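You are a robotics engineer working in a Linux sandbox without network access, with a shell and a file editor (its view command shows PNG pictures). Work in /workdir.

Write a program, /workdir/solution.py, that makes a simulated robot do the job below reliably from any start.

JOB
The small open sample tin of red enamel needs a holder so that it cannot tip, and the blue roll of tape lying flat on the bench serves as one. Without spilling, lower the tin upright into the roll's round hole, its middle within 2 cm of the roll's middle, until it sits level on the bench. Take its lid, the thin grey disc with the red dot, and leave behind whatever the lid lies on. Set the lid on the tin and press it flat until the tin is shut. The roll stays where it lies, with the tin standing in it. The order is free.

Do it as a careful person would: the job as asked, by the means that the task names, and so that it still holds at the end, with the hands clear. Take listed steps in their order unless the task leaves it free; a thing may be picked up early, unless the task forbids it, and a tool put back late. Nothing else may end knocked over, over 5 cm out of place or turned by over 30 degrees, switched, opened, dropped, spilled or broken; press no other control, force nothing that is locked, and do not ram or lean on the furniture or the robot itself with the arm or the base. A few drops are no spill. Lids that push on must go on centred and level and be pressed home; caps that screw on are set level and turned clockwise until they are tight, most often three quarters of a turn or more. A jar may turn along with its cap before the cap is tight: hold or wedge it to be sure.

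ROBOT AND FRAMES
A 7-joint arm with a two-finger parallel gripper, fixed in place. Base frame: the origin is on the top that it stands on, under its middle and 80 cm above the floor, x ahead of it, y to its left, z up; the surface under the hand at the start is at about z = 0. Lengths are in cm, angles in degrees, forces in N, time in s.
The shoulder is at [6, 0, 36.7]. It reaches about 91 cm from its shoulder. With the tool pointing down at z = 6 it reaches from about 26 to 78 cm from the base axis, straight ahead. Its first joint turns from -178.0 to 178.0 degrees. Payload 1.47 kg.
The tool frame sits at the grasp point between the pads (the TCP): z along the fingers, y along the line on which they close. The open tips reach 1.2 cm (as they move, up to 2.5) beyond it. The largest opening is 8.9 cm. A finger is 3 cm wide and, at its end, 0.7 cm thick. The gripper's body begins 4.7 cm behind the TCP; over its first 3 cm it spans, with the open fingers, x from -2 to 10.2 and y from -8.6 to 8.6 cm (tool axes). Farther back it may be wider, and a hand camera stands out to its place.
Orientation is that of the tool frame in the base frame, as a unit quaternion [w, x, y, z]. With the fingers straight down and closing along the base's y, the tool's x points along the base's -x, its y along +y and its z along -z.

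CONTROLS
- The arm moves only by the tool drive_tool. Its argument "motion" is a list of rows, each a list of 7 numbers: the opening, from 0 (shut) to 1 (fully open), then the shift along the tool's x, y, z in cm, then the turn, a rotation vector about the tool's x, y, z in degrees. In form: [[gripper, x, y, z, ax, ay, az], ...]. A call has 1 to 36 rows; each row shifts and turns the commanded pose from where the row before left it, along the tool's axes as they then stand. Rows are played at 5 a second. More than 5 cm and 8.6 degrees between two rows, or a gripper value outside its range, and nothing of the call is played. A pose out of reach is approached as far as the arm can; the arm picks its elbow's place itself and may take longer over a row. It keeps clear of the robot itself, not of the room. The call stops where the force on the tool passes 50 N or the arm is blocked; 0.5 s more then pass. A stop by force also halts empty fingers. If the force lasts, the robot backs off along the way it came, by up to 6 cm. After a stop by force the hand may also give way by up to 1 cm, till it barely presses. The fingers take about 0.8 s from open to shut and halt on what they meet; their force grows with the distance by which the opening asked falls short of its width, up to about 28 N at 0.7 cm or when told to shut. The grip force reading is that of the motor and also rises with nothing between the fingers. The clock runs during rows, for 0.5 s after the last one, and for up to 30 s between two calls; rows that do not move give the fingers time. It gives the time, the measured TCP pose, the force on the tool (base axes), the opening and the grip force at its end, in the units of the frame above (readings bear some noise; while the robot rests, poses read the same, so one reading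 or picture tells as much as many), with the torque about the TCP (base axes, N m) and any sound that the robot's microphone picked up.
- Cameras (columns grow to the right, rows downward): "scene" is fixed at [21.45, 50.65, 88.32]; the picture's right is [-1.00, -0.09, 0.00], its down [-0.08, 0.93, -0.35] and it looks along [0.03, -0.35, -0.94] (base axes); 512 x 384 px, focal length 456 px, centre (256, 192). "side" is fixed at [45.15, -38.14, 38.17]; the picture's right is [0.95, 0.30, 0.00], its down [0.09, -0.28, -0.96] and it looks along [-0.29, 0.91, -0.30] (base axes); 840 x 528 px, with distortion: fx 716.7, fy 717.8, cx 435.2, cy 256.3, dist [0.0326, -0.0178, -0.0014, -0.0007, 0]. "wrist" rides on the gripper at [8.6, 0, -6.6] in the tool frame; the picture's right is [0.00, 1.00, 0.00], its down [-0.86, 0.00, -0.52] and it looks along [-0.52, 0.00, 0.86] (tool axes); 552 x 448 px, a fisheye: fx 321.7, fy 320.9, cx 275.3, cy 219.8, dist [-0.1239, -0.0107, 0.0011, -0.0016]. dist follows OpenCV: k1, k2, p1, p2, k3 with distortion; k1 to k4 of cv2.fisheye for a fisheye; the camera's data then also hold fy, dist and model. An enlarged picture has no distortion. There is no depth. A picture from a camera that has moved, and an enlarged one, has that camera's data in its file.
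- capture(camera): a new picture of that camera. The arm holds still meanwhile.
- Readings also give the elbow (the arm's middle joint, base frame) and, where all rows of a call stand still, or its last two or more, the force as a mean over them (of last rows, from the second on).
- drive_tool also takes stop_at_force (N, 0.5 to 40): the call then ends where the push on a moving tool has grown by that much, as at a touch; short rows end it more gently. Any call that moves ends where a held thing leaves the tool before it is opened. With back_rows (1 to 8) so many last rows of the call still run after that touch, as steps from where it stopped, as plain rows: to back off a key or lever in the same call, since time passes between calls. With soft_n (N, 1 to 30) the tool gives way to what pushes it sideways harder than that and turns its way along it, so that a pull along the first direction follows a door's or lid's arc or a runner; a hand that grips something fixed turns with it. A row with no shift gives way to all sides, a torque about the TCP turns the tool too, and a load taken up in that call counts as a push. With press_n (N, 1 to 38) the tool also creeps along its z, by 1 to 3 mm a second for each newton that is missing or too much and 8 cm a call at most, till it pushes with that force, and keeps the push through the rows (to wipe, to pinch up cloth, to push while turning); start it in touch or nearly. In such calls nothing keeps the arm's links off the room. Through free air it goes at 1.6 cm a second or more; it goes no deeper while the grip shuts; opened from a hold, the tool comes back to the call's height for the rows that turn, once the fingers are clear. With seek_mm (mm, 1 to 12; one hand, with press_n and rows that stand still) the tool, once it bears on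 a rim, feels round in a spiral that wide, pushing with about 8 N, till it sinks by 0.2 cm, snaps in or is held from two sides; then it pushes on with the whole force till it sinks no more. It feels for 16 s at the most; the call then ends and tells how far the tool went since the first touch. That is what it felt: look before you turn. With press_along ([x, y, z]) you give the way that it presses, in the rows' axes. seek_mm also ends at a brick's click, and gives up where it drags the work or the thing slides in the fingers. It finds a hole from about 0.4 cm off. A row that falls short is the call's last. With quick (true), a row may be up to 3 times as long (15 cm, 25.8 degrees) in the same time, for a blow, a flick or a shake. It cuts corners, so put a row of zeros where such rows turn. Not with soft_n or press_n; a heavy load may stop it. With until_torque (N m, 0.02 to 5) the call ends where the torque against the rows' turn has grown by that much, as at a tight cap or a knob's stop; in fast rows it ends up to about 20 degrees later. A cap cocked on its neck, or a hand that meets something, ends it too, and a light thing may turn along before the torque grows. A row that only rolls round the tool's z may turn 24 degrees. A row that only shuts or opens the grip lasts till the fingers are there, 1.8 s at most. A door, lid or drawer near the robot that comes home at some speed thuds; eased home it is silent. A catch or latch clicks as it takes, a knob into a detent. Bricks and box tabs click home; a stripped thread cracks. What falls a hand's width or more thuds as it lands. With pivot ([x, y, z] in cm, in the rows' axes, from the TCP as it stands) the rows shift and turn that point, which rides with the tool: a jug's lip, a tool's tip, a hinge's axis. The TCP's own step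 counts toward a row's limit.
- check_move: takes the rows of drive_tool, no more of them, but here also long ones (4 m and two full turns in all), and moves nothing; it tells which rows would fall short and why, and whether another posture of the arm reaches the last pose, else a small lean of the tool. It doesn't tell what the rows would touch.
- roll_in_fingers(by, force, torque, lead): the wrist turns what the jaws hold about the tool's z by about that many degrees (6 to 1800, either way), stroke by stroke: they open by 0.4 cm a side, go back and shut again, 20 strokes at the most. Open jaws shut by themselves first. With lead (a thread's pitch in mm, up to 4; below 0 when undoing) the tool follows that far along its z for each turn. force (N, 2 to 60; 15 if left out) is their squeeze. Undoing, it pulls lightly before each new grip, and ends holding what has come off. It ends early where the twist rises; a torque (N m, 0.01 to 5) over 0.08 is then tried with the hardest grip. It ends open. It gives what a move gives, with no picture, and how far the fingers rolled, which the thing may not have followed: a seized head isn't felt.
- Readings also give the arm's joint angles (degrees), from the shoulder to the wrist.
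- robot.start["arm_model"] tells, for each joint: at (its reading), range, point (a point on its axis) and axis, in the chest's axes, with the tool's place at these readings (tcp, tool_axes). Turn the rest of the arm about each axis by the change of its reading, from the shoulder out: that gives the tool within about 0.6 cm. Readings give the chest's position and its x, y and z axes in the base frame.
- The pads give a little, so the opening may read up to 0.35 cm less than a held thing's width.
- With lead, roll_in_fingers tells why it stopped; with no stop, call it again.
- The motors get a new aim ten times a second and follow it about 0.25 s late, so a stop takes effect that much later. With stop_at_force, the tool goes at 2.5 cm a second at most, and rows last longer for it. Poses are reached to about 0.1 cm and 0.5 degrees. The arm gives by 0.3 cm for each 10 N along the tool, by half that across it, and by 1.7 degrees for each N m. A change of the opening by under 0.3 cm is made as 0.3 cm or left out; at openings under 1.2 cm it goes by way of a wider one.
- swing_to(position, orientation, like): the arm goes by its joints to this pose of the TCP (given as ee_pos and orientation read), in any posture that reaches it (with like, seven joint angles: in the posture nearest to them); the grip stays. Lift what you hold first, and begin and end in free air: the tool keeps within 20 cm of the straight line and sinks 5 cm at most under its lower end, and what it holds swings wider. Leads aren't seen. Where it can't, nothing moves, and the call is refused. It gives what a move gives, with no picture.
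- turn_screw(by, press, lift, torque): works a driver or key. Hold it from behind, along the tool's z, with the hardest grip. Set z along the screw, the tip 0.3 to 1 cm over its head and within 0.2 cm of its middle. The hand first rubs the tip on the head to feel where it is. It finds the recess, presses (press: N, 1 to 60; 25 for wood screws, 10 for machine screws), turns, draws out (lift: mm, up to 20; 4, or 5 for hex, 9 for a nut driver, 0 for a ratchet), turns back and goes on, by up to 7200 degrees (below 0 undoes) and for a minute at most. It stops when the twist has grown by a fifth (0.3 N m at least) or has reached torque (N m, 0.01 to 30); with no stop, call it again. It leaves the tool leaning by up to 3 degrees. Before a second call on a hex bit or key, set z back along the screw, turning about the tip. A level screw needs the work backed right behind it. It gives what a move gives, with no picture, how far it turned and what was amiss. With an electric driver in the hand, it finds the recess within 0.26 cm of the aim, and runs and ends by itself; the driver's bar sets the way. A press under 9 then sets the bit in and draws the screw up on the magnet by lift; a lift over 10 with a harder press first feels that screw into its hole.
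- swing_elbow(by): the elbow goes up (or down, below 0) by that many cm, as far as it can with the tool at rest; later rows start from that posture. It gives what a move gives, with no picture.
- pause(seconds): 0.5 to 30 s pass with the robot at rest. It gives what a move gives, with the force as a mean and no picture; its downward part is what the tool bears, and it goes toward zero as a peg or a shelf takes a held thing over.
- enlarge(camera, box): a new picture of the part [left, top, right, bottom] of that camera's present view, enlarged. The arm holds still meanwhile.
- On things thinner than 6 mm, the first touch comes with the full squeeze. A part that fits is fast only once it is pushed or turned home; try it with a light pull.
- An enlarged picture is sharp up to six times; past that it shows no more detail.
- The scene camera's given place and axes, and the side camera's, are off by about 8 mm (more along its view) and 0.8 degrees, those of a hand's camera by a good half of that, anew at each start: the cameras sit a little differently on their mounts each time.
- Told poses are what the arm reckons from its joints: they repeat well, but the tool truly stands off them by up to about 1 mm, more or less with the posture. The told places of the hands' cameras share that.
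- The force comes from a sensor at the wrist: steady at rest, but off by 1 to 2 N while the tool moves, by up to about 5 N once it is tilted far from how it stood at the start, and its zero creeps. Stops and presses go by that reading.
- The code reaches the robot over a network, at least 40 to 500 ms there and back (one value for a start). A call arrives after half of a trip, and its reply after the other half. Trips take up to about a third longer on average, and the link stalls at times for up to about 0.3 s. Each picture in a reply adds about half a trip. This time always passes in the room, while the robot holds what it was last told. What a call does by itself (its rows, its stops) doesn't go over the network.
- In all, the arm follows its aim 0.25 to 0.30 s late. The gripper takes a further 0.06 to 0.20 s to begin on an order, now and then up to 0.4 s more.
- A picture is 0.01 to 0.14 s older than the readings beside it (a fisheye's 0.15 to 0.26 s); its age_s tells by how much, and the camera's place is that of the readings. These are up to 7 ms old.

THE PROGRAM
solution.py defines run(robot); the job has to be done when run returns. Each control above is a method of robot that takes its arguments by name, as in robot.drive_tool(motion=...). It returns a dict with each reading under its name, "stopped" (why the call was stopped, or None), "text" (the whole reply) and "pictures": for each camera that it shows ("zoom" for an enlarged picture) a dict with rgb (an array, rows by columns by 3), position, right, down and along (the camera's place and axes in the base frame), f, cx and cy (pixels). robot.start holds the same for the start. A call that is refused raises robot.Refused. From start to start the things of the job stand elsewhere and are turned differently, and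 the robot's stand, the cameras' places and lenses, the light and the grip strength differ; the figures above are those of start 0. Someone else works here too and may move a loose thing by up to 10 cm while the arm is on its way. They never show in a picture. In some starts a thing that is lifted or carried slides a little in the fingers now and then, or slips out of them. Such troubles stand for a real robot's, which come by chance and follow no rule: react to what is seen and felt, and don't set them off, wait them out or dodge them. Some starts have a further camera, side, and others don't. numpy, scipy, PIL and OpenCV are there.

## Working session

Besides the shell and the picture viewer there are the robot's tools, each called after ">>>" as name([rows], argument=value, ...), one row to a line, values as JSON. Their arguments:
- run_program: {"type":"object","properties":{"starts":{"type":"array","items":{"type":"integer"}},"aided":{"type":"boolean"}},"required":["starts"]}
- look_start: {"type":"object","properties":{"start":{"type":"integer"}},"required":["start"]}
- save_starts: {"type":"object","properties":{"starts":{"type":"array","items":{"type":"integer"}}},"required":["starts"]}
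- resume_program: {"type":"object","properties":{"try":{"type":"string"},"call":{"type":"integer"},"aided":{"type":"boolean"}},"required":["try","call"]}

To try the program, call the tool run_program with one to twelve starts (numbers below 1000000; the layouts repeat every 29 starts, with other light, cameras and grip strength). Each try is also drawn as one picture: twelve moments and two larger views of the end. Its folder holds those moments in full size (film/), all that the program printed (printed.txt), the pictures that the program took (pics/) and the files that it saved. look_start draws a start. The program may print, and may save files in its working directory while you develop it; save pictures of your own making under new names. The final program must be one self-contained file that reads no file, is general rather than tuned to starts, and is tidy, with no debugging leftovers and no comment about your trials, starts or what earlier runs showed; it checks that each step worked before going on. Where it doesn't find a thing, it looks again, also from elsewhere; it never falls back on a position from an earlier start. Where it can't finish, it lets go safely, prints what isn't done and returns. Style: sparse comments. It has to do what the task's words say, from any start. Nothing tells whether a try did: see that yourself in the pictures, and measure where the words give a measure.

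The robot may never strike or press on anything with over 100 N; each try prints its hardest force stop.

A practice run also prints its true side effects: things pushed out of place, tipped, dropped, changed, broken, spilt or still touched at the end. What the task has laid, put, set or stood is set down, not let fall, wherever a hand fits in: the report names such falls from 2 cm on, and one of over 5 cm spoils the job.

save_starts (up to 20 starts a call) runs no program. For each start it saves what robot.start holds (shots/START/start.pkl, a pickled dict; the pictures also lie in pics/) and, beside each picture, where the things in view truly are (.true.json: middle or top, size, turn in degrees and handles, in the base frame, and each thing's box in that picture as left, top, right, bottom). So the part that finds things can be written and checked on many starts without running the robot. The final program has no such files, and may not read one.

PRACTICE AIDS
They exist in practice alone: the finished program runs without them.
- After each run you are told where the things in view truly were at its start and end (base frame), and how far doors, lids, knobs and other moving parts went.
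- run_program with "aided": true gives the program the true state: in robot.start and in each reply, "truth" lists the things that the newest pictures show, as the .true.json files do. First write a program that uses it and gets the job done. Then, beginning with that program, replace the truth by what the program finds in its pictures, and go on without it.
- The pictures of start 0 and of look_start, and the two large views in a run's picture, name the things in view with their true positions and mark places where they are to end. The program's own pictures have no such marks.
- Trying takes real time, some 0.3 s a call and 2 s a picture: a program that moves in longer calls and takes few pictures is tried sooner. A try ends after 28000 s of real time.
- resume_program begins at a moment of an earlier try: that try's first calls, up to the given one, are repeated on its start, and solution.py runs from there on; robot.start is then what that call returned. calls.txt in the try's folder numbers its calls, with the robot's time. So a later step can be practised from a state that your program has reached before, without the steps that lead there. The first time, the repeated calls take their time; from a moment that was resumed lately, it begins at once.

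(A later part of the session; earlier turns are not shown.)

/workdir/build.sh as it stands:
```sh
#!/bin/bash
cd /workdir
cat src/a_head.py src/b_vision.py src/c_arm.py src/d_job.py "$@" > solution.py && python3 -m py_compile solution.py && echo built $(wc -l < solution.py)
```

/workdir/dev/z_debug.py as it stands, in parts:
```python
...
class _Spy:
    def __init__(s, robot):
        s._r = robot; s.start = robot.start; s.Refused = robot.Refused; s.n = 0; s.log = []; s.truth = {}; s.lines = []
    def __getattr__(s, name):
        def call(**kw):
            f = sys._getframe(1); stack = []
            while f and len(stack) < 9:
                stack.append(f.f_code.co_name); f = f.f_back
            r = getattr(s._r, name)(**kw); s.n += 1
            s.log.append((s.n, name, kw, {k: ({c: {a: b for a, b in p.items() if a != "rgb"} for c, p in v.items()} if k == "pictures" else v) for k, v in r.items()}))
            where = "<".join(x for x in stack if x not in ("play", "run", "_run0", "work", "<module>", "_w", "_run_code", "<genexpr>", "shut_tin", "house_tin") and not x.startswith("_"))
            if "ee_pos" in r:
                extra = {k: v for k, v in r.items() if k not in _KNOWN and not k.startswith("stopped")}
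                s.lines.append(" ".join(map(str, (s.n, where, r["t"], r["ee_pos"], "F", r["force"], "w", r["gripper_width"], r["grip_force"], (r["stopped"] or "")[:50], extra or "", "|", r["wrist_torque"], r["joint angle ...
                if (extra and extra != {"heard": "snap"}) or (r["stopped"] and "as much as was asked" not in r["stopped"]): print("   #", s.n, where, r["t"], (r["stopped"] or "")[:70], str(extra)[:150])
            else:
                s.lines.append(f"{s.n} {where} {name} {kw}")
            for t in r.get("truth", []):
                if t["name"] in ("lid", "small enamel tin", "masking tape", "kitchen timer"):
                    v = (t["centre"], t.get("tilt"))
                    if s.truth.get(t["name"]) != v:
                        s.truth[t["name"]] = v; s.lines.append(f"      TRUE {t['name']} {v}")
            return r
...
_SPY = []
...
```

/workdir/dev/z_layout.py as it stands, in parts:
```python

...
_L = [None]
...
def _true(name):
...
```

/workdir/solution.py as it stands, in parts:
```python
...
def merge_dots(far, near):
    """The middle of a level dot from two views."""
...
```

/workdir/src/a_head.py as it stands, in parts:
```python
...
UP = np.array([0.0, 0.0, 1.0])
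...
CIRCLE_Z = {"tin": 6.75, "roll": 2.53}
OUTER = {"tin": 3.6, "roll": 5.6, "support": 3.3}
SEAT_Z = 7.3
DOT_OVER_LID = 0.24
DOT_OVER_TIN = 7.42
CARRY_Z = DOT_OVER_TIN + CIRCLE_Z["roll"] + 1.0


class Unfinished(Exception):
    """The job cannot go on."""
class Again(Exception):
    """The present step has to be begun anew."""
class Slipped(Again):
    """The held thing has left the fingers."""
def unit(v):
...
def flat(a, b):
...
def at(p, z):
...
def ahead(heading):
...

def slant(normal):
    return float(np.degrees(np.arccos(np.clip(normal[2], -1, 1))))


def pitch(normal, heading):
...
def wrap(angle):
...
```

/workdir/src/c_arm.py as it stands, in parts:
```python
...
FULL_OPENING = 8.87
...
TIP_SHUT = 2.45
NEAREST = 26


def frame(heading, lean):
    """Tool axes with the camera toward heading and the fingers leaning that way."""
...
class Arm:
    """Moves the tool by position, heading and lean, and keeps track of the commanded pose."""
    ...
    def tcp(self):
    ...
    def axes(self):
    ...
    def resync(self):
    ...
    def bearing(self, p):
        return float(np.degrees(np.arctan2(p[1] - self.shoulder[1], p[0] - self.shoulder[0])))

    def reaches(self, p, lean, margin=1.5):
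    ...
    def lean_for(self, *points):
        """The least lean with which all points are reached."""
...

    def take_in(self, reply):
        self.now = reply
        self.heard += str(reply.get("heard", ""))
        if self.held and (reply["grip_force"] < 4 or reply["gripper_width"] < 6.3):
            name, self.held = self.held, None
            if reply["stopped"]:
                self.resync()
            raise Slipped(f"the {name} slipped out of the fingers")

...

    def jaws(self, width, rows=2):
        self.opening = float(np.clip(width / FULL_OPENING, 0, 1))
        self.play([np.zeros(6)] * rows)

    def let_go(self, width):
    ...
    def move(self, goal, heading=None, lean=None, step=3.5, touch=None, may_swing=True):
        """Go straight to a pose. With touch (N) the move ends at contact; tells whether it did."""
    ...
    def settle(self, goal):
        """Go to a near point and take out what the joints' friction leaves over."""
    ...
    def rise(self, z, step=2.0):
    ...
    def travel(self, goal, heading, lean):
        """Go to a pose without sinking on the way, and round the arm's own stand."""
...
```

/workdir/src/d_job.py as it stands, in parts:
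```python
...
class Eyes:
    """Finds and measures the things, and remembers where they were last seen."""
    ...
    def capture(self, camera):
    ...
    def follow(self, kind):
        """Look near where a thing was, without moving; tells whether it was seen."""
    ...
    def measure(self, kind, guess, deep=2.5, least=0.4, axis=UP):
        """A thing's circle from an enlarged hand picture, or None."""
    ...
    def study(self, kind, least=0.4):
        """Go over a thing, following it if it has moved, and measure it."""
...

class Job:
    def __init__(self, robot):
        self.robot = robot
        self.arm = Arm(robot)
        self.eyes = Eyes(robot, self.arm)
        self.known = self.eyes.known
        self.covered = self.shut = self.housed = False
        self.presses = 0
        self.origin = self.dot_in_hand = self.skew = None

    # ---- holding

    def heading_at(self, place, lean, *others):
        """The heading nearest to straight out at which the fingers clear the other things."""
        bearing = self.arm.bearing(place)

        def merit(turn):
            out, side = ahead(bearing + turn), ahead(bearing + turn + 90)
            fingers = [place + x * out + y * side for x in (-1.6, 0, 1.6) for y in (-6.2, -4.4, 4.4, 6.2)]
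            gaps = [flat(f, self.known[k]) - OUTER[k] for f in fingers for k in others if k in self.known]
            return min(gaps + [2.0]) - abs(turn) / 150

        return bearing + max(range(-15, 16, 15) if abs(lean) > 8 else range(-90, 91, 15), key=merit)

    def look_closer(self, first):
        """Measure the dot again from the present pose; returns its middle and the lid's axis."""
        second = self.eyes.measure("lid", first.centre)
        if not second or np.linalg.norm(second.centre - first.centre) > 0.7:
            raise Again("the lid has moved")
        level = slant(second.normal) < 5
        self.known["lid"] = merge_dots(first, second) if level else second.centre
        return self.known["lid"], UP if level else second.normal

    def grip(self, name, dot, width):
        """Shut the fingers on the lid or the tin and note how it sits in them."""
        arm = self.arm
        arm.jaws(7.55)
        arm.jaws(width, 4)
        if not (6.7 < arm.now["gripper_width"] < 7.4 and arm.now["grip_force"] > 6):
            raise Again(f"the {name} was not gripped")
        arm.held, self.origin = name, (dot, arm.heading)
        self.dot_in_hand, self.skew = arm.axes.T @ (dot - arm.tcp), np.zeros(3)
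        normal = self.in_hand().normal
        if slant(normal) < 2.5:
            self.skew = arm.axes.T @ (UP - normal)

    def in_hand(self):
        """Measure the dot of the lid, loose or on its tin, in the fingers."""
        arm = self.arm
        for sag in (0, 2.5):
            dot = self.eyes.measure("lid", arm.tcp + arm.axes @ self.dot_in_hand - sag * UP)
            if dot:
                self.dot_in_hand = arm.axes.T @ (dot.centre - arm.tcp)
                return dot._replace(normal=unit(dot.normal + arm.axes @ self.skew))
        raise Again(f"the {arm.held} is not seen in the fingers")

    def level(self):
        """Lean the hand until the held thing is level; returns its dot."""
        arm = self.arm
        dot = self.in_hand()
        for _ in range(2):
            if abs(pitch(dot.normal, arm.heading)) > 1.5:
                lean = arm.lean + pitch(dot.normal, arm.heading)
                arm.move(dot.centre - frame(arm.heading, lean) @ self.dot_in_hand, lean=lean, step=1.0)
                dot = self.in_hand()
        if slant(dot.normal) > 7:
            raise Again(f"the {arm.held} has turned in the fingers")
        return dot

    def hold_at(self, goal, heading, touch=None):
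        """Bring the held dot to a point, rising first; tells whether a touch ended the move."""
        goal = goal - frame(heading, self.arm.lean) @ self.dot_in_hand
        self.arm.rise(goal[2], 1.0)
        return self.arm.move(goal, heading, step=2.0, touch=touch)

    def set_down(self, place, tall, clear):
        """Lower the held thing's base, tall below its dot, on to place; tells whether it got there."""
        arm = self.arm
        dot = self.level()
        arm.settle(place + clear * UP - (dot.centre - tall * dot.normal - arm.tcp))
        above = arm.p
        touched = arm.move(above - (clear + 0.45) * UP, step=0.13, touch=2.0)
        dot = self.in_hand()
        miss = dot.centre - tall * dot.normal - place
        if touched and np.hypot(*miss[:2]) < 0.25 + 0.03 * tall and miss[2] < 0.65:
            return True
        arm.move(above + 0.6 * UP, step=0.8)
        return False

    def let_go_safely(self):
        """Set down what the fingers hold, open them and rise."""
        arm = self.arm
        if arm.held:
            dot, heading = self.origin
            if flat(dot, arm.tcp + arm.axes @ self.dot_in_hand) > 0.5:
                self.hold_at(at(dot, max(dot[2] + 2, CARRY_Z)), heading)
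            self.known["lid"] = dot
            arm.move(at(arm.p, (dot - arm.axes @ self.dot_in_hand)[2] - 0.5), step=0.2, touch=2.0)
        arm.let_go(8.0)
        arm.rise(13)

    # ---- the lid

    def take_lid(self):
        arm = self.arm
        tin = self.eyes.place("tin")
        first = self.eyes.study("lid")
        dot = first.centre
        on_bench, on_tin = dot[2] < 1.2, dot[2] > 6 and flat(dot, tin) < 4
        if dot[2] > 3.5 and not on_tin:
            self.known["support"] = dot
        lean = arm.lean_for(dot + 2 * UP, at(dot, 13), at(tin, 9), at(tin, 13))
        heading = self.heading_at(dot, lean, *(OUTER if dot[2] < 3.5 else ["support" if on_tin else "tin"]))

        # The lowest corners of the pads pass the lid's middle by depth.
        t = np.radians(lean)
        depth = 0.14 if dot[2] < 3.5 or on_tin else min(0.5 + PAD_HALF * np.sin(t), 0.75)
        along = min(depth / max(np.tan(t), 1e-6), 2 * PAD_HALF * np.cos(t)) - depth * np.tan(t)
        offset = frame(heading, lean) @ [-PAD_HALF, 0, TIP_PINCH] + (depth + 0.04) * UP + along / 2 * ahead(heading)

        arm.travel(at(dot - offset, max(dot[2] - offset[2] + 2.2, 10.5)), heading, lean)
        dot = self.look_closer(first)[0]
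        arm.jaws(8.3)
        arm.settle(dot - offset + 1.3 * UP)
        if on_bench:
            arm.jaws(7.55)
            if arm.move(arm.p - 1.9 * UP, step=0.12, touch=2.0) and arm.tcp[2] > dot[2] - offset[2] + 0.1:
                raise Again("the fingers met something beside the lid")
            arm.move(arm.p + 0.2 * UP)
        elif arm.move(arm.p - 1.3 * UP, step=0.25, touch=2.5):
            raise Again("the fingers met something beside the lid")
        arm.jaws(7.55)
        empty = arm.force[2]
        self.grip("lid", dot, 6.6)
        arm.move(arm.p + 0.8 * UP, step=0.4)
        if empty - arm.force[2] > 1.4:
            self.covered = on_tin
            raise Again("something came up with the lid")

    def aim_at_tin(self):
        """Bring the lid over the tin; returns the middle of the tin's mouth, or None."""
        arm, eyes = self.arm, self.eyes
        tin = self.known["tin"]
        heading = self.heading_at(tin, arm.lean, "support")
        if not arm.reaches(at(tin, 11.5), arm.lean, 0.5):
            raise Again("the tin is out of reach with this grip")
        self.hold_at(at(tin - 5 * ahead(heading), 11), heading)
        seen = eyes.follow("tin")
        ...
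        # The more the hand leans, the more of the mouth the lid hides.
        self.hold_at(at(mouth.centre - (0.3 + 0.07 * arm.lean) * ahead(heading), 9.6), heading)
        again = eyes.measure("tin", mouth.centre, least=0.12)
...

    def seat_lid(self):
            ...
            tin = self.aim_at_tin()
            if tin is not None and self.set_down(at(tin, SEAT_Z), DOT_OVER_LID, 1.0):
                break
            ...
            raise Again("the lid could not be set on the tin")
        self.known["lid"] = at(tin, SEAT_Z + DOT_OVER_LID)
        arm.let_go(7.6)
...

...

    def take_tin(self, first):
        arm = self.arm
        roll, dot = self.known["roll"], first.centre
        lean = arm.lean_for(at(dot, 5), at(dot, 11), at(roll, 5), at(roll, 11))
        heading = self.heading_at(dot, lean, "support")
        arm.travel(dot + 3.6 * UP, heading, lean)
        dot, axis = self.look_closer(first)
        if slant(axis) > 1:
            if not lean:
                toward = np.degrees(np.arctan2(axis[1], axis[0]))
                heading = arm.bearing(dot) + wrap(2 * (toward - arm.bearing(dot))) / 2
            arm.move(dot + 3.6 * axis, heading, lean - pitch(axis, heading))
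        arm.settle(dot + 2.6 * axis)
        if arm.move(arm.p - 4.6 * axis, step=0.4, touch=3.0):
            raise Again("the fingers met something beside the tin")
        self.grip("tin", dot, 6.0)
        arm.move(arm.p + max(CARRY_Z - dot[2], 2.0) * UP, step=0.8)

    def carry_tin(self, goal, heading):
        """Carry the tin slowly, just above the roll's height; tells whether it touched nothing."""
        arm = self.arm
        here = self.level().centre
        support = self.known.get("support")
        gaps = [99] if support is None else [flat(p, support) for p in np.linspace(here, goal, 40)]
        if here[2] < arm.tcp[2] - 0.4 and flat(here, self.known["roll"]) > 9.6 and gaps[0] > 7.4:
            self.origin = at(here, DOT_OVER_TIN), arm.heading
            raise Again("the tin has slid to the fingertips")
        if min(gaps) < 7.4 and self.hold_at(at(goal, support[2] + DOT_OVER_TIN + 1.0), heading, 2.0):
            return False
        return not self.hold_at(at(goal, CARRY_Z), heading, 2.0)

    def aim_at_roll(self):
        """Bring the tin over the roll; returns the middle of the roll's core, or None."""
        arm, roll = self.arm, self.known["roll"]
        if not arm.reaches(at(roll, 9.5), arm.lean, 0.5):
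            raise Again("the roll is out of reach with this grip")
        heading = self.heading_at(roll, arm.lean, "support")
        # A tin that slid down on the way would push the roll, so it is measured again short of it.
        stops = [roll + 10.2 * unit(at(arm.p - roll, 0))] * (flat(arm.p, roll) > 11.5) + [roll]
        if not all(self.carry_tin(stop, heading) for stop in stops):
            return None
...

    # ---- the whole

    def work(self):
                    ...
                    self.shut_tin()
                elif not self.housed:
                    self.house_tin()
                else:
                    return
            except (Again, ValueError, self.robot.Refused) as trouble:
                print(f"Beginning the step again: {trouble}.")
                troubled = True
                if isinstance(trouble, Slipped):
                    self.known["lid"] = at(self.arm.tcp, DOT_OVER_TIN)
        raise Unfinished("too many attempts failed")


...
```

```bash
cd /workdir && python3 - <<'EOF'
p='src/a_head.py'; s=open(p).read()
s=s.replace('''DOT_OVER_LID = 0.24
DOT_OVER_TIN = 7.42
CARRY_Z = DOT_OVER_TIN + CIRCLE_Z["roll"] + 1.0
''','''DOT_HEIGHT = {"lid": 0.24, "tin": 7.42}
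CARRY_Z = CIRCLE_Z["roll"] + 1.0
''')
s=s.replace('''def slant(normal):''','''def direction(v):
    return float(np.degrees(np.arctan2(v[1], v[0])))


def slant(normal):''')
open(p,'w').write(s)

p='src/c_arm.py'; s=open(p).read()
s=s.replace('''        return float(np.degrees(np.arctan2(p[1] - self.shoulder[1], p[0] - self.shoulder[0])))''','''        return direction(p - self.shoulder)''')
a=s.index('    def take_in'); b=s.index('    def jaws')
s=s[:a]+'''    def gripping(self):
        return self.now["grip_force"] > 4 and 6.5 < self.now["gripper_width"] < 7.45

    def take_in(self, reply):
        self.now = reply
        self.heard += str(reply.get("heard", ""))
        return reply["stopped"]

    def play(self, rows, **options):
        """Play rows at the present opening; returns why they were stopped, or None."""
        motion = [[self.opening, *map(float, row)] for row in rows]
        stopped = self.take_in(self.robot.drive_tool(motion=motion, **options))
        if self.held == "tin" and not self.gripping():
            # A slipped tin may still lean between the fingers, so they shut once more.
            self.take_in(self.robot.drive_tool(motion=[[SQUEEZE["tin"] / FULL_OPENING] + [0] * 6] * 4))
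            self.opening = SQUEEZE["tin"] / FULL_OPENING
        if self.held and not self.gripping():
            name, self.held = self.held, None
            if stopped:
                self.resync()
            raise Slipped(f"the {name} slipped out of the fingers")
        return stopped

'''+s[b:]
s=s.replace('''NEAREST = 26
''','''NEAREST = 26
SQUEEZE = {"lid": 6.6, "tin": 6.0}
''')
open(p,'w').write(s)

p='src/d_job.py'; s=open(p).read()
a=s.index('class Job:'); b=s.index('    # ---- the lid')
s=s[:a]+'''class Job:
    def __init__(self, robot):
        self.robot = robot
        self.arm = Arm(robot)
        self.eyes = Eyes(robot, self.arm)
        self.known = self.eyes.known
        self.covered = self.shut = self.housed = False
        self.presses = 0
        self.origin = self.skew = None
        self.dot_in_hand = self.axis_in_hand = self.foot_in_hand = None

    # ---- holding

    def heading_at(self, place, lean, others=("support",), line=None):
        """The heading nearest to a line (or to straight out) at which the fingers clear the others."""
        bearing = self.arm.bearing(place)
        wish = 0 if line is None else wrap(2 * (line - bearing)) / 2

        def merit(turn):
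            out, side = ahead(bearing + turn), ahead(bearing + turn + 90)
            fingers = [place + x * out + y * side for x in (-1.6, 0, 1.6) for y in (-6.2, -4.4, 4.4, 6.2)]
            gaps = [flat(f, self.known[k]) - OUTER[k] for f in fingers for k in others if k in self.known]
            return min(gaps + [2.0]) - abs(turn - wish) / 150

        most = 15 if abs(lean) > 8 else 90
        return bearing + max(range(-most, most + 1, 5), key=merit)

    def clears(self, place, *others):
        """Whether a tin at this place keeps off the other things."""
        return all(flat(place, self.known[k]) > OUTER[k] + OUTER["tin"] + 0.4 for k in others if k in self.known)

    def look_closer(self, first):
        """Measure the dot again from the present pose; returns its middle and the lid's axis."""
        second = self.eyes.measure("lid", first.centre, axis=first.normal)
        if not second or np.linalg.norm(second.centre - first.centre) > 0.7:
            raise Again("the lid has moved")
        level = slant(second.normal) < 5
        self.known["lid"] = merge_dots(first, second) if level else second.centre
        return self.known["lid"], UP if level else second.normal

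    def grip(self, name, dot, axis):
        """Shut the fingers on the lid or the tin and note how it sits in them."""
        arm = self.arm
        arm.jaws(7.55)
        arm.jaws(SQUEEZE[name], 4)
        if not arm.gripping():
            raise Again(f"the {name} was not gripped")
        arm.held, self.skew = name, np.zeros(3)
        foot = self.note_in_hand(dot, axis)
        if name == "lid" or self.clears(foot, "roll"):
            self.origin = foot, arm.heading
        normal = self.in_hand().normal
        if slant(normal) < 2.5:
            self.skew = arm.axes.T @ (UP - normal)

    def note_in_hand(self, dot, axis):
        """Note the held thing's pose; returns its foot, the point under its base as low as its lowest edge."""
        arm = self.arm
        foot = dot - DOT_HEIGHT[arm.held] * axis - OUTER["tin"] * np.hypot(*axis[:2]) * UP
        self.dot_in_hand, self.foot_in_hand, self.axis_in_hand = [dot - arm.tcp, foot - arm.tcp, axis] @ arm.axes
        return foot

    @property
    def foot(self):
        return self.arm.tcp + self.arm.axes @ self.foot_in_hand

    def in_hand(self, needed=True):
        """Measure the dot of the lid, loose or on its tin, in the fingers."""
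        arm = self.arm
        for sag in (0, 2.5):
            dot = self.eyes.measure("lid", arm.tcp + arm.axes @ self.dot_in_hand - sag * UP, 3.5,
                                    axis=arm.axes @ self.axis_in_hand)
            if dot:
                dot = dot._replace(normal=unit(dot.normal + arm.axes @ self.skew))
                self.note_in_hand(dot.centre, dot.normal)
                return dot
        if needed:
            raise Again(f"the {arm.held} is not seen in the fingers")
        return None

    def level(self):
        """Lean the hand until the held thing is level."""
        arm = self.arm
        dot = self.in_hand()
        for _ in range(2):
            if abs(pitch(dot.normal, arm.heading)) > 1.5:
                lean = arm.lean + pitch(dot.normal, arm.heading)
                arm.move(dot.centre - frame(arm.heading, lean) @ self.dot_in_hand, lean=lean, step=1.0)
                dot = self.in_hand()
        if slant(dot.normal) > 7:
            raise Again(f"the {arm.held} has turned in the fingers")

    def hold_at(self, goal, heading, touch=None):
        """Bring the held thing's foot to a point, rising first; tells whether a touch ended the move."""
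        goal = goal - frame(heading, self.arm.lean) @ self.foot_in_hand
        self.arm.rise(goal[2], 1.0)
        return self.arm.move(goal, heading, step=2.0, touch=touch)

    def set_down(self, place, clear):
        """Lower the held thing on to place from clear above it; tells whether it got there."""
        arm = self.arm
        self.level()
        arm.settle(place + clear * UP - arm.axes @ self.foot_in_hand)
        above = arm.p
        touched = arm.move(above - (clear + 0.55) * UP, step=0.13, touch=2.0)
        dot, tall = self.in_hand(), DOT_HEIGHT[arm.held]
        base = dot.centre - tall * dot.normal
        if touched and flat(base, place) < 0.25 + 0.03 * tall and base[2] < place[2] + 0.65:
            return True
        arm.move(above + 0.6 * UP, step=0.8)
        return False

    def let_go_safely(self):
        """Set down what the fingers hold, here if there is room or else where it stood; open and rise."""
        arm = self.arm
        if arm.held:
            self.in_hand(needed=False)
            place, heading = self.origin
            if arm.held == "tin" and self.clears(self.foot, "roll", "support"):
                place = at(self.foot, 0)
            elif flat(place, self.foot) > 0.5:
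                self.hold_at(at(place, CARRY_Z if arm.held == "tin" else SEAT_Z + 3), heading)
            self.known["lid"] = place + DOT_HEIGHT[arm.held] * UP
            arm.move(arm.p - (self.foot[2] - place[2] + 0.5) * UP, step=0.2, touch=2.0)
        arm.let_go(8.0)
        arm.rise(13)

'''+s[b:]

s=s.replace('''*(OUTER if dot[2] < 3.5 else ["support" if on_tin else "tin"]))''','''OUTER if dot[2] < 3.5 else ["support" if on_tin else "tin"])''')
s=s.replace('''        dot = self.look_closer(first)[0]
        arm.jaws(8.3)''','''        dot, axis = self.look_closer(first)
        arm.jaws(8.3)''')
s=s.replace('self.grip("lid", dot, 6.6)','self.grip("lid", dot, axis)')
s=s.replace('''heading = self.heading_at(tin, arm.lean, "support")''','''heading = self.heading_at(tin, arm.lean)''')
s=s.replace("at(tin - 5 * ahead(heading), 11), heading)","at(tin - 5 * ahead(heading), SEAT_Z + 3.4), heading)")
s=s.replace("* ahead(heading), 9.6), heading)","* ahead(heading), SEAT_Z + 2), heading)")
s=s.replace("self.set_down(at(tin, SEAT_Z), DOT_OVER_LID, 1.0)","self.set_down(at(tin, SEAT_Z), 1.0)")
s=s.replace("at(tin, SEAT_Z + DOT_OVER_LID)",'at(tin, SEAT_Z + DOT_HEIGHT["lid"])')

a=s.index('    def take_tin'); b=s.index('    # ---- the whole')
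s=s[:a]+'''    def take_tin(self, first):
        arm = self.arm
        roll, dot = self.known["roll"], first.centre
        lean = arm.lean_for(at(dot, 5), at(dot, 11), at(roll, 5), at(roll, 11))
        line = direction(first.normal) if slant(first.normal) > 5 else direction(roll - dot) + 90
        heading = self.heading_at(dot, lean, line=line)
        arm.travel(dot + 3.6 * UP, heading, lean)
        dot, axis = self.look_closer(first)
        if slant(axis) > 40:
            raise Unfinished("the tin leans too far to be stood up")
        arm.settle(dot - 2.0 * axis + 4.6 * UP)
        if arm.move(arm.p - 4.6 * UP, step=0.4, touch=3.0):
            raise Again("the fingers met something beside the tin")
        self.grip("tin", dot, axis)
        arm.rise(arm.p[2] + CARRY_Z - self.foot[2], 0.8)

    def carry_tin(self, goal, heading):
        """Carry the tin slowly, just above the roll's height; tells whether it touched nothing."""
        dot = self.in_hand()
        if slant(dot.normal) > 7:
            raise Again("the tin leans in the fingers")
        if dot.centre[2] < self.arm.tcp[2] - 0.4 and self.clears(self.foot, "roll", "support"):
            raise Again("the tin has slid to the fingertips")
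        if not all(self.clears(p, "support") for p in np.linspace(self.foot, goal, 40)):
            if self.hold_at(at(goal, self.known["support"][2] + 1.0), heading, 2.0):
                return False
        return not self.hold_at(at(goal, CARRY_Z), heading, 2.0)

    def aim_at_roll(self):
        """Bring the tin over the roll; returns the middle of the roll's core, or None."""
        arm, roll = self.arm, self.known["roll"]
        if not arm.reaches(at(roll, 9.5), arm.lean, 0.5):
            raise Again("the roll is out of reach with this grip")
        # With a finger ahead of it and one behind, the tin cannot tip off the roll's rim.
        heading = self.heading_at(roll, arm.lean, line=direction(roll - self.origin[0]) + 90)
        # A tin that slid down on the way would push the roll, so it is measured again short of it.
        stops = [roll + 10.2 * unit(at(arm.p - roll, 0))] * (flat(arm.p, roll) > 11.5) + [roll]
        if not all(self.carry_tin(stop, heading) for stop in stops):
            return None
        core = self.eyes.measure("roll", roll, least=0.18)
        if core:
            self.known["roll"] = core.centre
            return core.centre if flat(core.centre, roll) < 0.3 else None
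        if not self.eyes.follow("roll") or flat(self.known["roll"], roll) < 0.5:
            raise Again("the roll is not seen under the tin")
        return None

    def lower_tin(self):
        arm = self.arm
        shifts = [np.zeros(3)] * 2 + [0.22 * ahead(a) for a in (0, 180, 90, 270)]
        for _ in range(14):
            roll = self.aim_at_roll()
            if roll is None:
                continue
            if self.set_down(at(roll, 0) + shifts.pop(0), CIRCLE_Z["roll"] + 0.4):
                self.known["lid"] = at(roll, DOT_HEIGHT["tin"])
                arm.let_go(8.0)
                arm.move(at(arm.p, 11), step=1.0)
                return
            if not shifts:
                break
        raise Again("the tin could not be lowered into the roll")

    def house_tin(self):
        """Check whether the tin stands in the roll; if not, put it there."""
        eyes = self.eyes
        if flat(eyes.place("lid"), eyes.place("roll")) > 3:
            eyes.study("roll", least=0.3)
        dot = eyes.study("lid")
        if dot.centre[2] < DOT_HEIGHT["tin"] - 2:
            self.covered = self.shut = False
            self.arm.heard, self.presses = "", 0
            self.known.pop("tin", None)
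            raise Again("the lid has come off")
        if flat(dot.centre, self.known["roll"]) < 3:
            core = eyes.measure("roll", self.known["roll"], least=0.15) or eyes.study("roll", least=0.15)
            self.housed = (flat(core.centre, dot.centre) < 0.8 and slant(dot.normal) < 4
                           and dot.centre[2] < DOT_HEIGHT["tin"] + 0.7)
        if not self.housed:
            self.take_tin(dot)
            self.lower_tin()

'''+s[b:]
s=s.replace('''                elif not self.housed:
                    self.house_tin()
                else:
                    return
''','''                else:
                    self.house_tin()
                if self.housed:
                    return
''')
s=s.replace('at(self.arm.tcp, DOT_OVER_TIN)','at(self.arm.tcp, DOT_HEIGHT["tin"])')
open(p,'w').write(s)
EOF
grep -n "DOT_OVER" src/*; cat > dev/inj_drop.py <<'EOF'


_D = {0: 6.3, 1: 7.8, 2: 7.0, 3: 6.4, 4: 5.9, 5: 8.5, 6: 6.2, 7: 6.4, 8: 0.9, 9: 1.1, 10: 0.7, 11: 0.4,
      12: 8.9, 13: 8.2, 14: 7.4, 15: 6.7, 16: 0.8, 17: 6.1, 18: 5.8, 19: 7.2, 20: 3.0, 21: 1.4, 22: 7.4, 23: 0.9, 24: 6.2, 25: 0.55, 26: 6.9, 27: 6.5, 28: 4.8}
_carry = Job.carry_tin
_done = []
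def _carry_drop(self, goal, heading):
    roll = self.known["roll"]
    if _done or flat(goal, roll) > 0.1:
        return _carry(self, goal, heading)
    _done.append(1)
    d = _D[_L[0]]
    if not _carry(self, roll + d * unit(at(self.arm.p - roll, 0)), heading):
        return False
    spy = _SPY[0]
    spy.drive_tool(motion=[[7.45 / FULL_OPENING] + [0] * 6] * 6)
    spy.capture(camera="wrist")
    print("INJECT loose at", d, "off-axis", round(wrap(2 * (direction(roll - self.origin[0]) + 90 - heading)) / 2), "lies", _true("small enamel tin"), "roll", _true("masking tape"))
    self.arm.jaws(7.45, 1)
    return False
Job.carry_tin = _carry_drop
EOF
./build.sh dev/z_debug.py dev/z_layout.py dev/inj_drop.py; python3 -m pyflakes solution.py 2>&1 | head
```

```text
built 1023
python3.13: No module named pyflakes
```

```bash
cd /workdir && python3 - <<'EOF'
p='src/c_arm.py'; s=open(p).read()
s=s.replace('''            self.take_in(self.robot.drive_tool(motion=[[SQUEEZE["tin"] / FULL_OPENING] + [0] * 6] * 4))
            self.opening = SQUEEZE["tin"] / FULL_OPENING
''','''            self.take_in(self.robot.drive_tool(motion=[[self.opening] + [0] * 6] * 4))
''')
open(p,'w').write(s)
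p='dev/inj_drop.py'; s=open(p).read()
s=s.replace("self.arm.jaws(7.45, 1)","self.arm.play([np.zeros(6)] * 4)")
open(p,'w').write(s)
p='dev/z_debug.py'; s=open(p).read()
s=s.replace('print("   #", s.n, where, r["t"], (r["stopped"] or "")[:70], str(extra)[:150])','s.noted += 1; s.noted < 4 and print("   #", s.n, where, r["t"], (r["stopped"] or "")[:70], str(extra)[:100])').replace("s.lines = []","s.lines = []; s.noted = 0")
open(p,'w').write(s)
EOF
./build.sh dev/z_debug.py dev/z_layout.py dev/inj_drop.py
```

```text
built 1022
```

>>> run_program(starts=[88,89,90,91,94,96,97,98], aided=true)

```text
start 88: the program ran to its end; ended at 166 s after 118 calls; force stops 0; side effects: none; picture: runs/014_start88/film.png
truly, at the start (base frame, cm): small enamel tin middle [31.8, 30.7, 3.6], turned 33.0 degrees; paint bench middle [28.3, -14.1, -40.0], turned 135.0 degrees; lid middle [22.6, 48.1, 6.4], turned 135.0 degrees; dial middle [22.6, 48.1, 4.8], turned to 0.0 degrees (shut 0.0, open 355.0); kitchen timer middle [22.6, 48.1, 1.7], turned 135.0 degrees; bare batten middle [-18.1, 38.5, 0.9], turned -137.0 degrees; pencilled batten middle [-23.8, 45.5, 0.9], turned -133.0 degrees
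truly, at the end (base frame, cm): small enamel tin middle [50.7, 33.9, 3.6], turned 40.0 degrees; paint bench middle [28.3, -14.1, -40.0], turned 135.0 degrees; lid middle [50.7, 33.9, 7.3], turned 123.0 degrees; masking tape middle [50.7, 34.0, 1.3], turned 135.0 degrees; dial middle [22.6, 48.1, 4.8], turned to 0.0 degrees (shut 0.0, open 355.0); kitchen timer middle [22.6, 48.1, 1.7], turned 135.0 degrees
truly, parts that move: dial turns from 0 (shut) to 355 (open) degrees: 0 at the start, 0 to 0 on the way, 0 at the end
Beginning the step again: the tin has slid to the fingertips.
Done: the tin is shut and stands in the roll.

start 89: the program ran to its end; ended at 187 s after 98 calls; force stops 0; side effects: none; picture: runs/014_start89/film.png
truly, at the start (base frame, cm): small enamel tin middle [67.7, 12.6, 3.6], turned 42.0 degrees; paint bench middle [28.3, -14.1, -40.0], turned 135.0 degrees; masking tape middle [37.2, 24.7, 1.3], turned 135.0 degrees; lid middle [22.6, 48.1, 6.4], turned 135.0 degrees; dial middle [22.6, 48.1, 4.8], turned to 0.0 degrees (shut 0.0, open 355.0); kitchen timer middle [22.6, 48.1, 1.7], turned 135.0 degrees
truly, at the end (base frame, cm): small enamel tin middle [37.3, 24.6, 3.6], turned 44.0 degrees; paint bench middle [28.3, -14.1, -40.0], turned 135.0 degrees; lid middle [37.3, 24.6, 7.3], turned 77.0 degrees; masking tape middle [37.2, 24.7, 1.3], turned 135.0 degrees; dial middle [22.6, 48.1, 4.8], turned to 0.0 degrees (shut 0.0, open 355.0); kitchen timer middle [22.6, 48.1, 1.7], turned 135.0 degrees; spray cup middle [34.5, -12.3, 6.0], turned 135.0 degrees
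truly, parts that move: dial turns from 0 (shut) to 355 (open) degrees: 0 at the start, 0 to 0 on the way, 0 at the end
INJECT loose at 7.0 off-axis 0 lies ([43.7, 21.9, 6.0], 1) roll ([37.2, 24.7, 1.3], 0)
Done: the tin is shut and stands in the roll.

start 90: the program ran to its end; ended at 149 s after 101 calls; force stops 0; side effects: none; picture: runs/014_start90/film.png
truly, at the start (base frame, cm): small enamel tin middle [62.9, 13.3, 3.6], turned -143.0 degrees; paint bench middle [28.3, -14.1, -40.0], turned 135.0 degrees; masking tape middle [43.5, 22.4, 1.3], turned 135.0 degrees; spray cup middle [34.5, -12.3, 6.0], turned 135.0 degrees
truly, at the end (base frame, cm): small enamel tin middle [43.5, 22.3, 3.6], turned -141.0 degrees; paint bench middle [28.3, -14.1, -40.0], turned 135.0 degrees; lid middle [43.5, 22.3, 7.3], turned 79.0 degrees; masking tape middle [43.4, 22.4, 1.3], turned 135.0 degrees; dial middle [22.6, 48.1, 4.8], turned to 0.0 degrees (shut 0.0, open 355.0); spray cup middle [34.5, -12.3, 6.0], turned 135.0 degrees; kitchen timer middle [22.6, 48.1, 1.7], turned 135.0 degrees
truly, parts that move: dial turns from 0 (shut) to 355 (open) degrees: 0 at the start, 0 to 0 on the way, 0 at the end
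INJECT loose at 6.4 off-axis -1 lies ([49.1, 19.6, 6.0], 3) roll ([43.4, 22.4, 1.3], 0)
Done: the tin is shut and stands in the roll.

start 91: the program ran to its end; ended at 749 s after 600 calls; force stops 0; side effects: tester tin tipped; picture: runs/014_start91/film.png
truly, at the start (base frame, cm): small enamel tin middle [42.6, 25.3, 3.6], turned -96.0 degrees; paint bench middle [28.3, -14.1, -40.0], turned 135.0 degrees; masking tape middle [25.9, 32.3, 1.3], turned 135.0 degrees; lid middle [22.6, 48.1, 6.4], turned 135.0 degrees; dial middle [22.6, 48.1, 4.8], turned to 0.0 degrees (shut 0.0, open 355.0); spray cup middle [34.5, -12.3, 6.0], turned 135.0 degrees
truly, at the end (base frame, cm): small enamel tin middle [35.6, 26.6, 3.6], turned -122.0 degrees; paint bench middle [28.3, -14.1, -40.0], turned 135.0 degrees; lid middle [38.8, 24.6, 3.6], turned 58.0 degrees; masking tape middle [25.3, 32.7, 1.3], turned 132.0 degrees; dial middle [22.6, 48.1, 4.8], turned to 0.0 degrees (shut 0.0, open 355.0); kitchen timer middle [22.6, 48.1, 1.7], turned 135.0 degrees; spray cup middle [34.5, -12.3, 6.0], turned 135.0 degrees
truly, parts that move: dial turns from 0 (shut) to 355 (open) degrees: 0 at the start, 0 to 0 on the way, 0 at the end
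INJECT loose at 5.9 off-axis -1 lies ([30.8, 29.7, 6.0], 11) roll ([25.3, 32.7, 1.3], 0)
Beginning the step again: the tin slipped out of the fingers.
Beginning the step again: the lid could not be measured.
Beginning the step again: the lid could not be measured.
Beginning the step again: the lid could not be measured.
Beginning the step again: the lid could not be measured.
Beginning the step again: the lid could not be measured.
Beginning the step again: the lid could not be measured.
Beginning the step again: the lid could not be measured.
Beginning the step again: the lid could not be measured.
Beginning the step again: the lid could not be measured.
Beginning the step again: the lid could not be measured.
Beginning the step again: the lid could not be measured.
Beginning the step again: the lid could not be measured.
Beginning the step again: the lid could not be measured.
Beginning the step again: the lid could not be measured.
Beginning the step again: the lid could not be measured.
Beginning the step again: the lid could not be measured.
Beginning the step again: the lid could not be measured.
Beginning the step again: the lid could not be measured.
Beginning the step again: the lid could not be measured.
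Beginning the step again: the lid could not be measured.
Beginning the step again: the lid could not be measured.
Giving up: too many attempts failed.
Not done: the tin was not seen standing in the roll.

start 94: the program ran to its end; ended at 479 s after 255 calls; force stops 0; side effects: tape tipped; tape was pushed out of place; picture: runs/014_start94/film.png
truly, at the start (base frame, cm): small enamel tin middle [64.2, -24.0, 3.6], turned -101.0 degrees; paint bench middle [35.0, 15.0, -40.0], turned 0.0 degrees
truly, at the end (base frame, cm): small enamel tin middle [75.3, -16.1, 3.6], turned -43.0 degrees; paint bench middle [35.0, 15.0, -40.0], turned 0.0 degrees; lid middle [75.3, -16.1, 7.3], turned 47.0 degrees; masking tape middle [83.5, -16.7, 5.6], turned -67.0 degrees; dial middle [83.0, -25.0, 4.8], turned to 0.2 degrees (shut 0.0, open 355.0); kitchen timer middle [83.0, -25.0, 1.7], turned 0.0 degrees; bare batten middle [105.0, 1.3, 0.9], turned 88.0 degrees; pencilled batten middle [114.0, 0.3, 0.9], turned 92.0 degrees
truly, parts that move: dial turns from 0 (shut) to 355 (open) degrees: 0 at the start, 0 to 0.2 on the way, 0.2 at the end
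Beginning the step again: the tin has slid to the fingertips.
INJECT loose at 6.4 off-axis -34 lies ([75.6, -16.0, 4.8], 28) roll ([83.5, -16.7, 5.6], 90)
Beginning the step again: the tin leans in the fingers.
Beginning the step again: the tin slipped out of the fingers.
Traceback (most recent call last):
  File "solution.py", line 986, in run
    _run0(spy)
    ~~~~~^^^^^
  File "solution.py", line 919, in run
    job.work()
    ~~~~~~~~^^
  File "solution.py", line 905, in work
    self.house_tin()
    ~~~~~~~~~~~~~~^^
  File "solution.py", line 875, in house_tin
    eyes.study("roll", least=0.3)
    ~~~~~~~~~~^^^^^^^^^^^^^^^^^^^
  File "solution.py", line 538, in study
    del self.known[kind]
        ~~~~~~~~~~^^^^^^
KeyError: 'roll'

start 96: the program ran to its end; ended at 167 s after 98 calls; force stops 0; side effects: none; picture: runs/014_start96/film.png
truly, at the start (base frame, cm): small enamel tin middle [44.2, 4.9, 3.6], turned -41.0 degrees; paint bench middle [24.7, -17.7, -40.0], turned 135.0 degrees; spray cup middle [30.9, -15.9, 6.0], turned 135.0 degrees; water bottle cap middle [44.1, -25.7, 0.6], turned 135.0 degrees
truly, at the end (base frame, cm): small enamel tin middle [24.1, 54.2, 3.6], turned -41.0 degrees; paint bench middle [24.7, -17.7, -40.0], turned 135.0 degrees; lid middle [24.1, 54.2, 7.3], turned 70.0 degrees; dial middle [19.1, 44.5, 4.8], turned to 0.0 degrees (shut 0.0, open 355.0); masking tape middle [24.2, 54.2, 1.3], turned 135.0 degrees; kitchen timer middle [19.1, 44.5, 1.7], turned 135.0 degrees; bare batten middle [-12.7, 43.8, 0.9], turned -137.0 degrees; pencilled batten middle [-18.4, 50.9, 0.9], turned -133.0 degrees
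truly, parts that move: dial turns from 0 (shut) to 355 (open) degrees: 0 at the start, 0 to 0 on the way, 0 at the end
INJECT loose at 1.1 off-axis 1 lies ([24.5, 53.3, 6.0], 1) roll ([24.2, 54.2, 1.3], 0)
Done: the tin is shut and stands in the roll.

start 97: the program ran to its end; ended at 151 s after 101 calls; force stops 0; side effects: none; picture: runs/014_start97/film.png
truly, at the start (base frame, cm): small enamel tin middle [59.8, 10.3, 3.6], turned 77.0 degrees; paint bench middle [31.8, -17.7, -40.0], turned 135.0 degrees; lid middle [26.2, 44.5, 6.4], turned 135.0 degrees; dial middle [26.2, 44.5, 4.8], turned to 0.0 degrees (shut 0.0, open 355.0); masking tape middle [41.8, 17.2, 1.3], turned 135.0 degrees; kitchen timer middle [26.2, 44.5, 1.7], turned 135.0 degrees
truly, at the end (base frame, cm): small enamel tin middle [41.6, 17.0, 3.6], turned 78.0 degrees; paint bench middle [31.8, -17.7, -40.0], turned 135.0 degrees; lid middle [41.6, 17.0, 7.3], turned 82.0 degrees; masking tape middle [41.8, 17.1, 1.3], turned 135.0 degrees; spray cup middle [38.0, -15.9, 6.0], turned 135.0 degrees; dial middle [26.2, 44.5, 4.8], turned to 0.0 degrees (shut 0.0, open 355.0); kitchen timer middle [26.2, 44.5, 1.7], turned 135.0 degrees
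truly, parts that move: dial turns from 0 (shut) to 355 (open) degrees: 0 at the start, 0 to 0 on the way, 0 at the end
INJECT loose at 0.7 off-axis -1 lies ([42.3, 16.8, 6.0], 2) roll ([41.8, 17.1, 1.3], 0)
Done: the tin is shut and stands in the roll.

start 98: the program ran to its end; ended at 224 s after 149 calls; force stops 0; side effects: none; picture: runs/014_start98/film.png
truly, at the start (base frame, cm): small enamel tin middle [51.7, 19.6, 3.6], turned 61.0 degrees; paint bench middle [28.3, -14.1, -40.0], turned 135.0 degrees; spray cup middle [34.5, -12.3, 6.0], turned 135.0 degrees; water bottle cap middle [47.6, -22.2, 0.6], turned 135.0 degrees; masking tape middle [38.1, 33.2, 1.3], turned 135.0 degrees
truly, at the end (base frame, cm): small enamel tin middle [38.1, 33.1, 3.6], turned 57.0 degrees; paint bench middle [28.3, -14.1, -40.0], turned 135.0 degrees; lid middle [38.1, 33.1, 7.3], turned 77.0 degrees; masking tape middle [38.1, 33.2, 1.3], turned 135.0 degrees; dial middle [22.6, 48.1, 4.8], turned to 0.0 degrees (shut 0.0, open 355.0); kitchen timer middle [22.6, 48.1, 1.7], turned 135.0 degrees; spray cup middle [34.5, -12.3, 6.0], turned 135.0 degrees
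truly, parts that move: dial turns from 0 (shut) to 355 (open) degrees: 0 at the start, 0 to 0 on the way, 0 at the end
Beginning the step again: the tin has slid to the fingertips.
Beginning the step again: the tin has slid to the fingertips.
INJECT loose at 0.4 off-axis 0 lies ([38.4, 32.8, 6.0], 2) roll ([38.1, 33.2, 1.3], 0)
Done: the tin is shut and stands in the roll.
```

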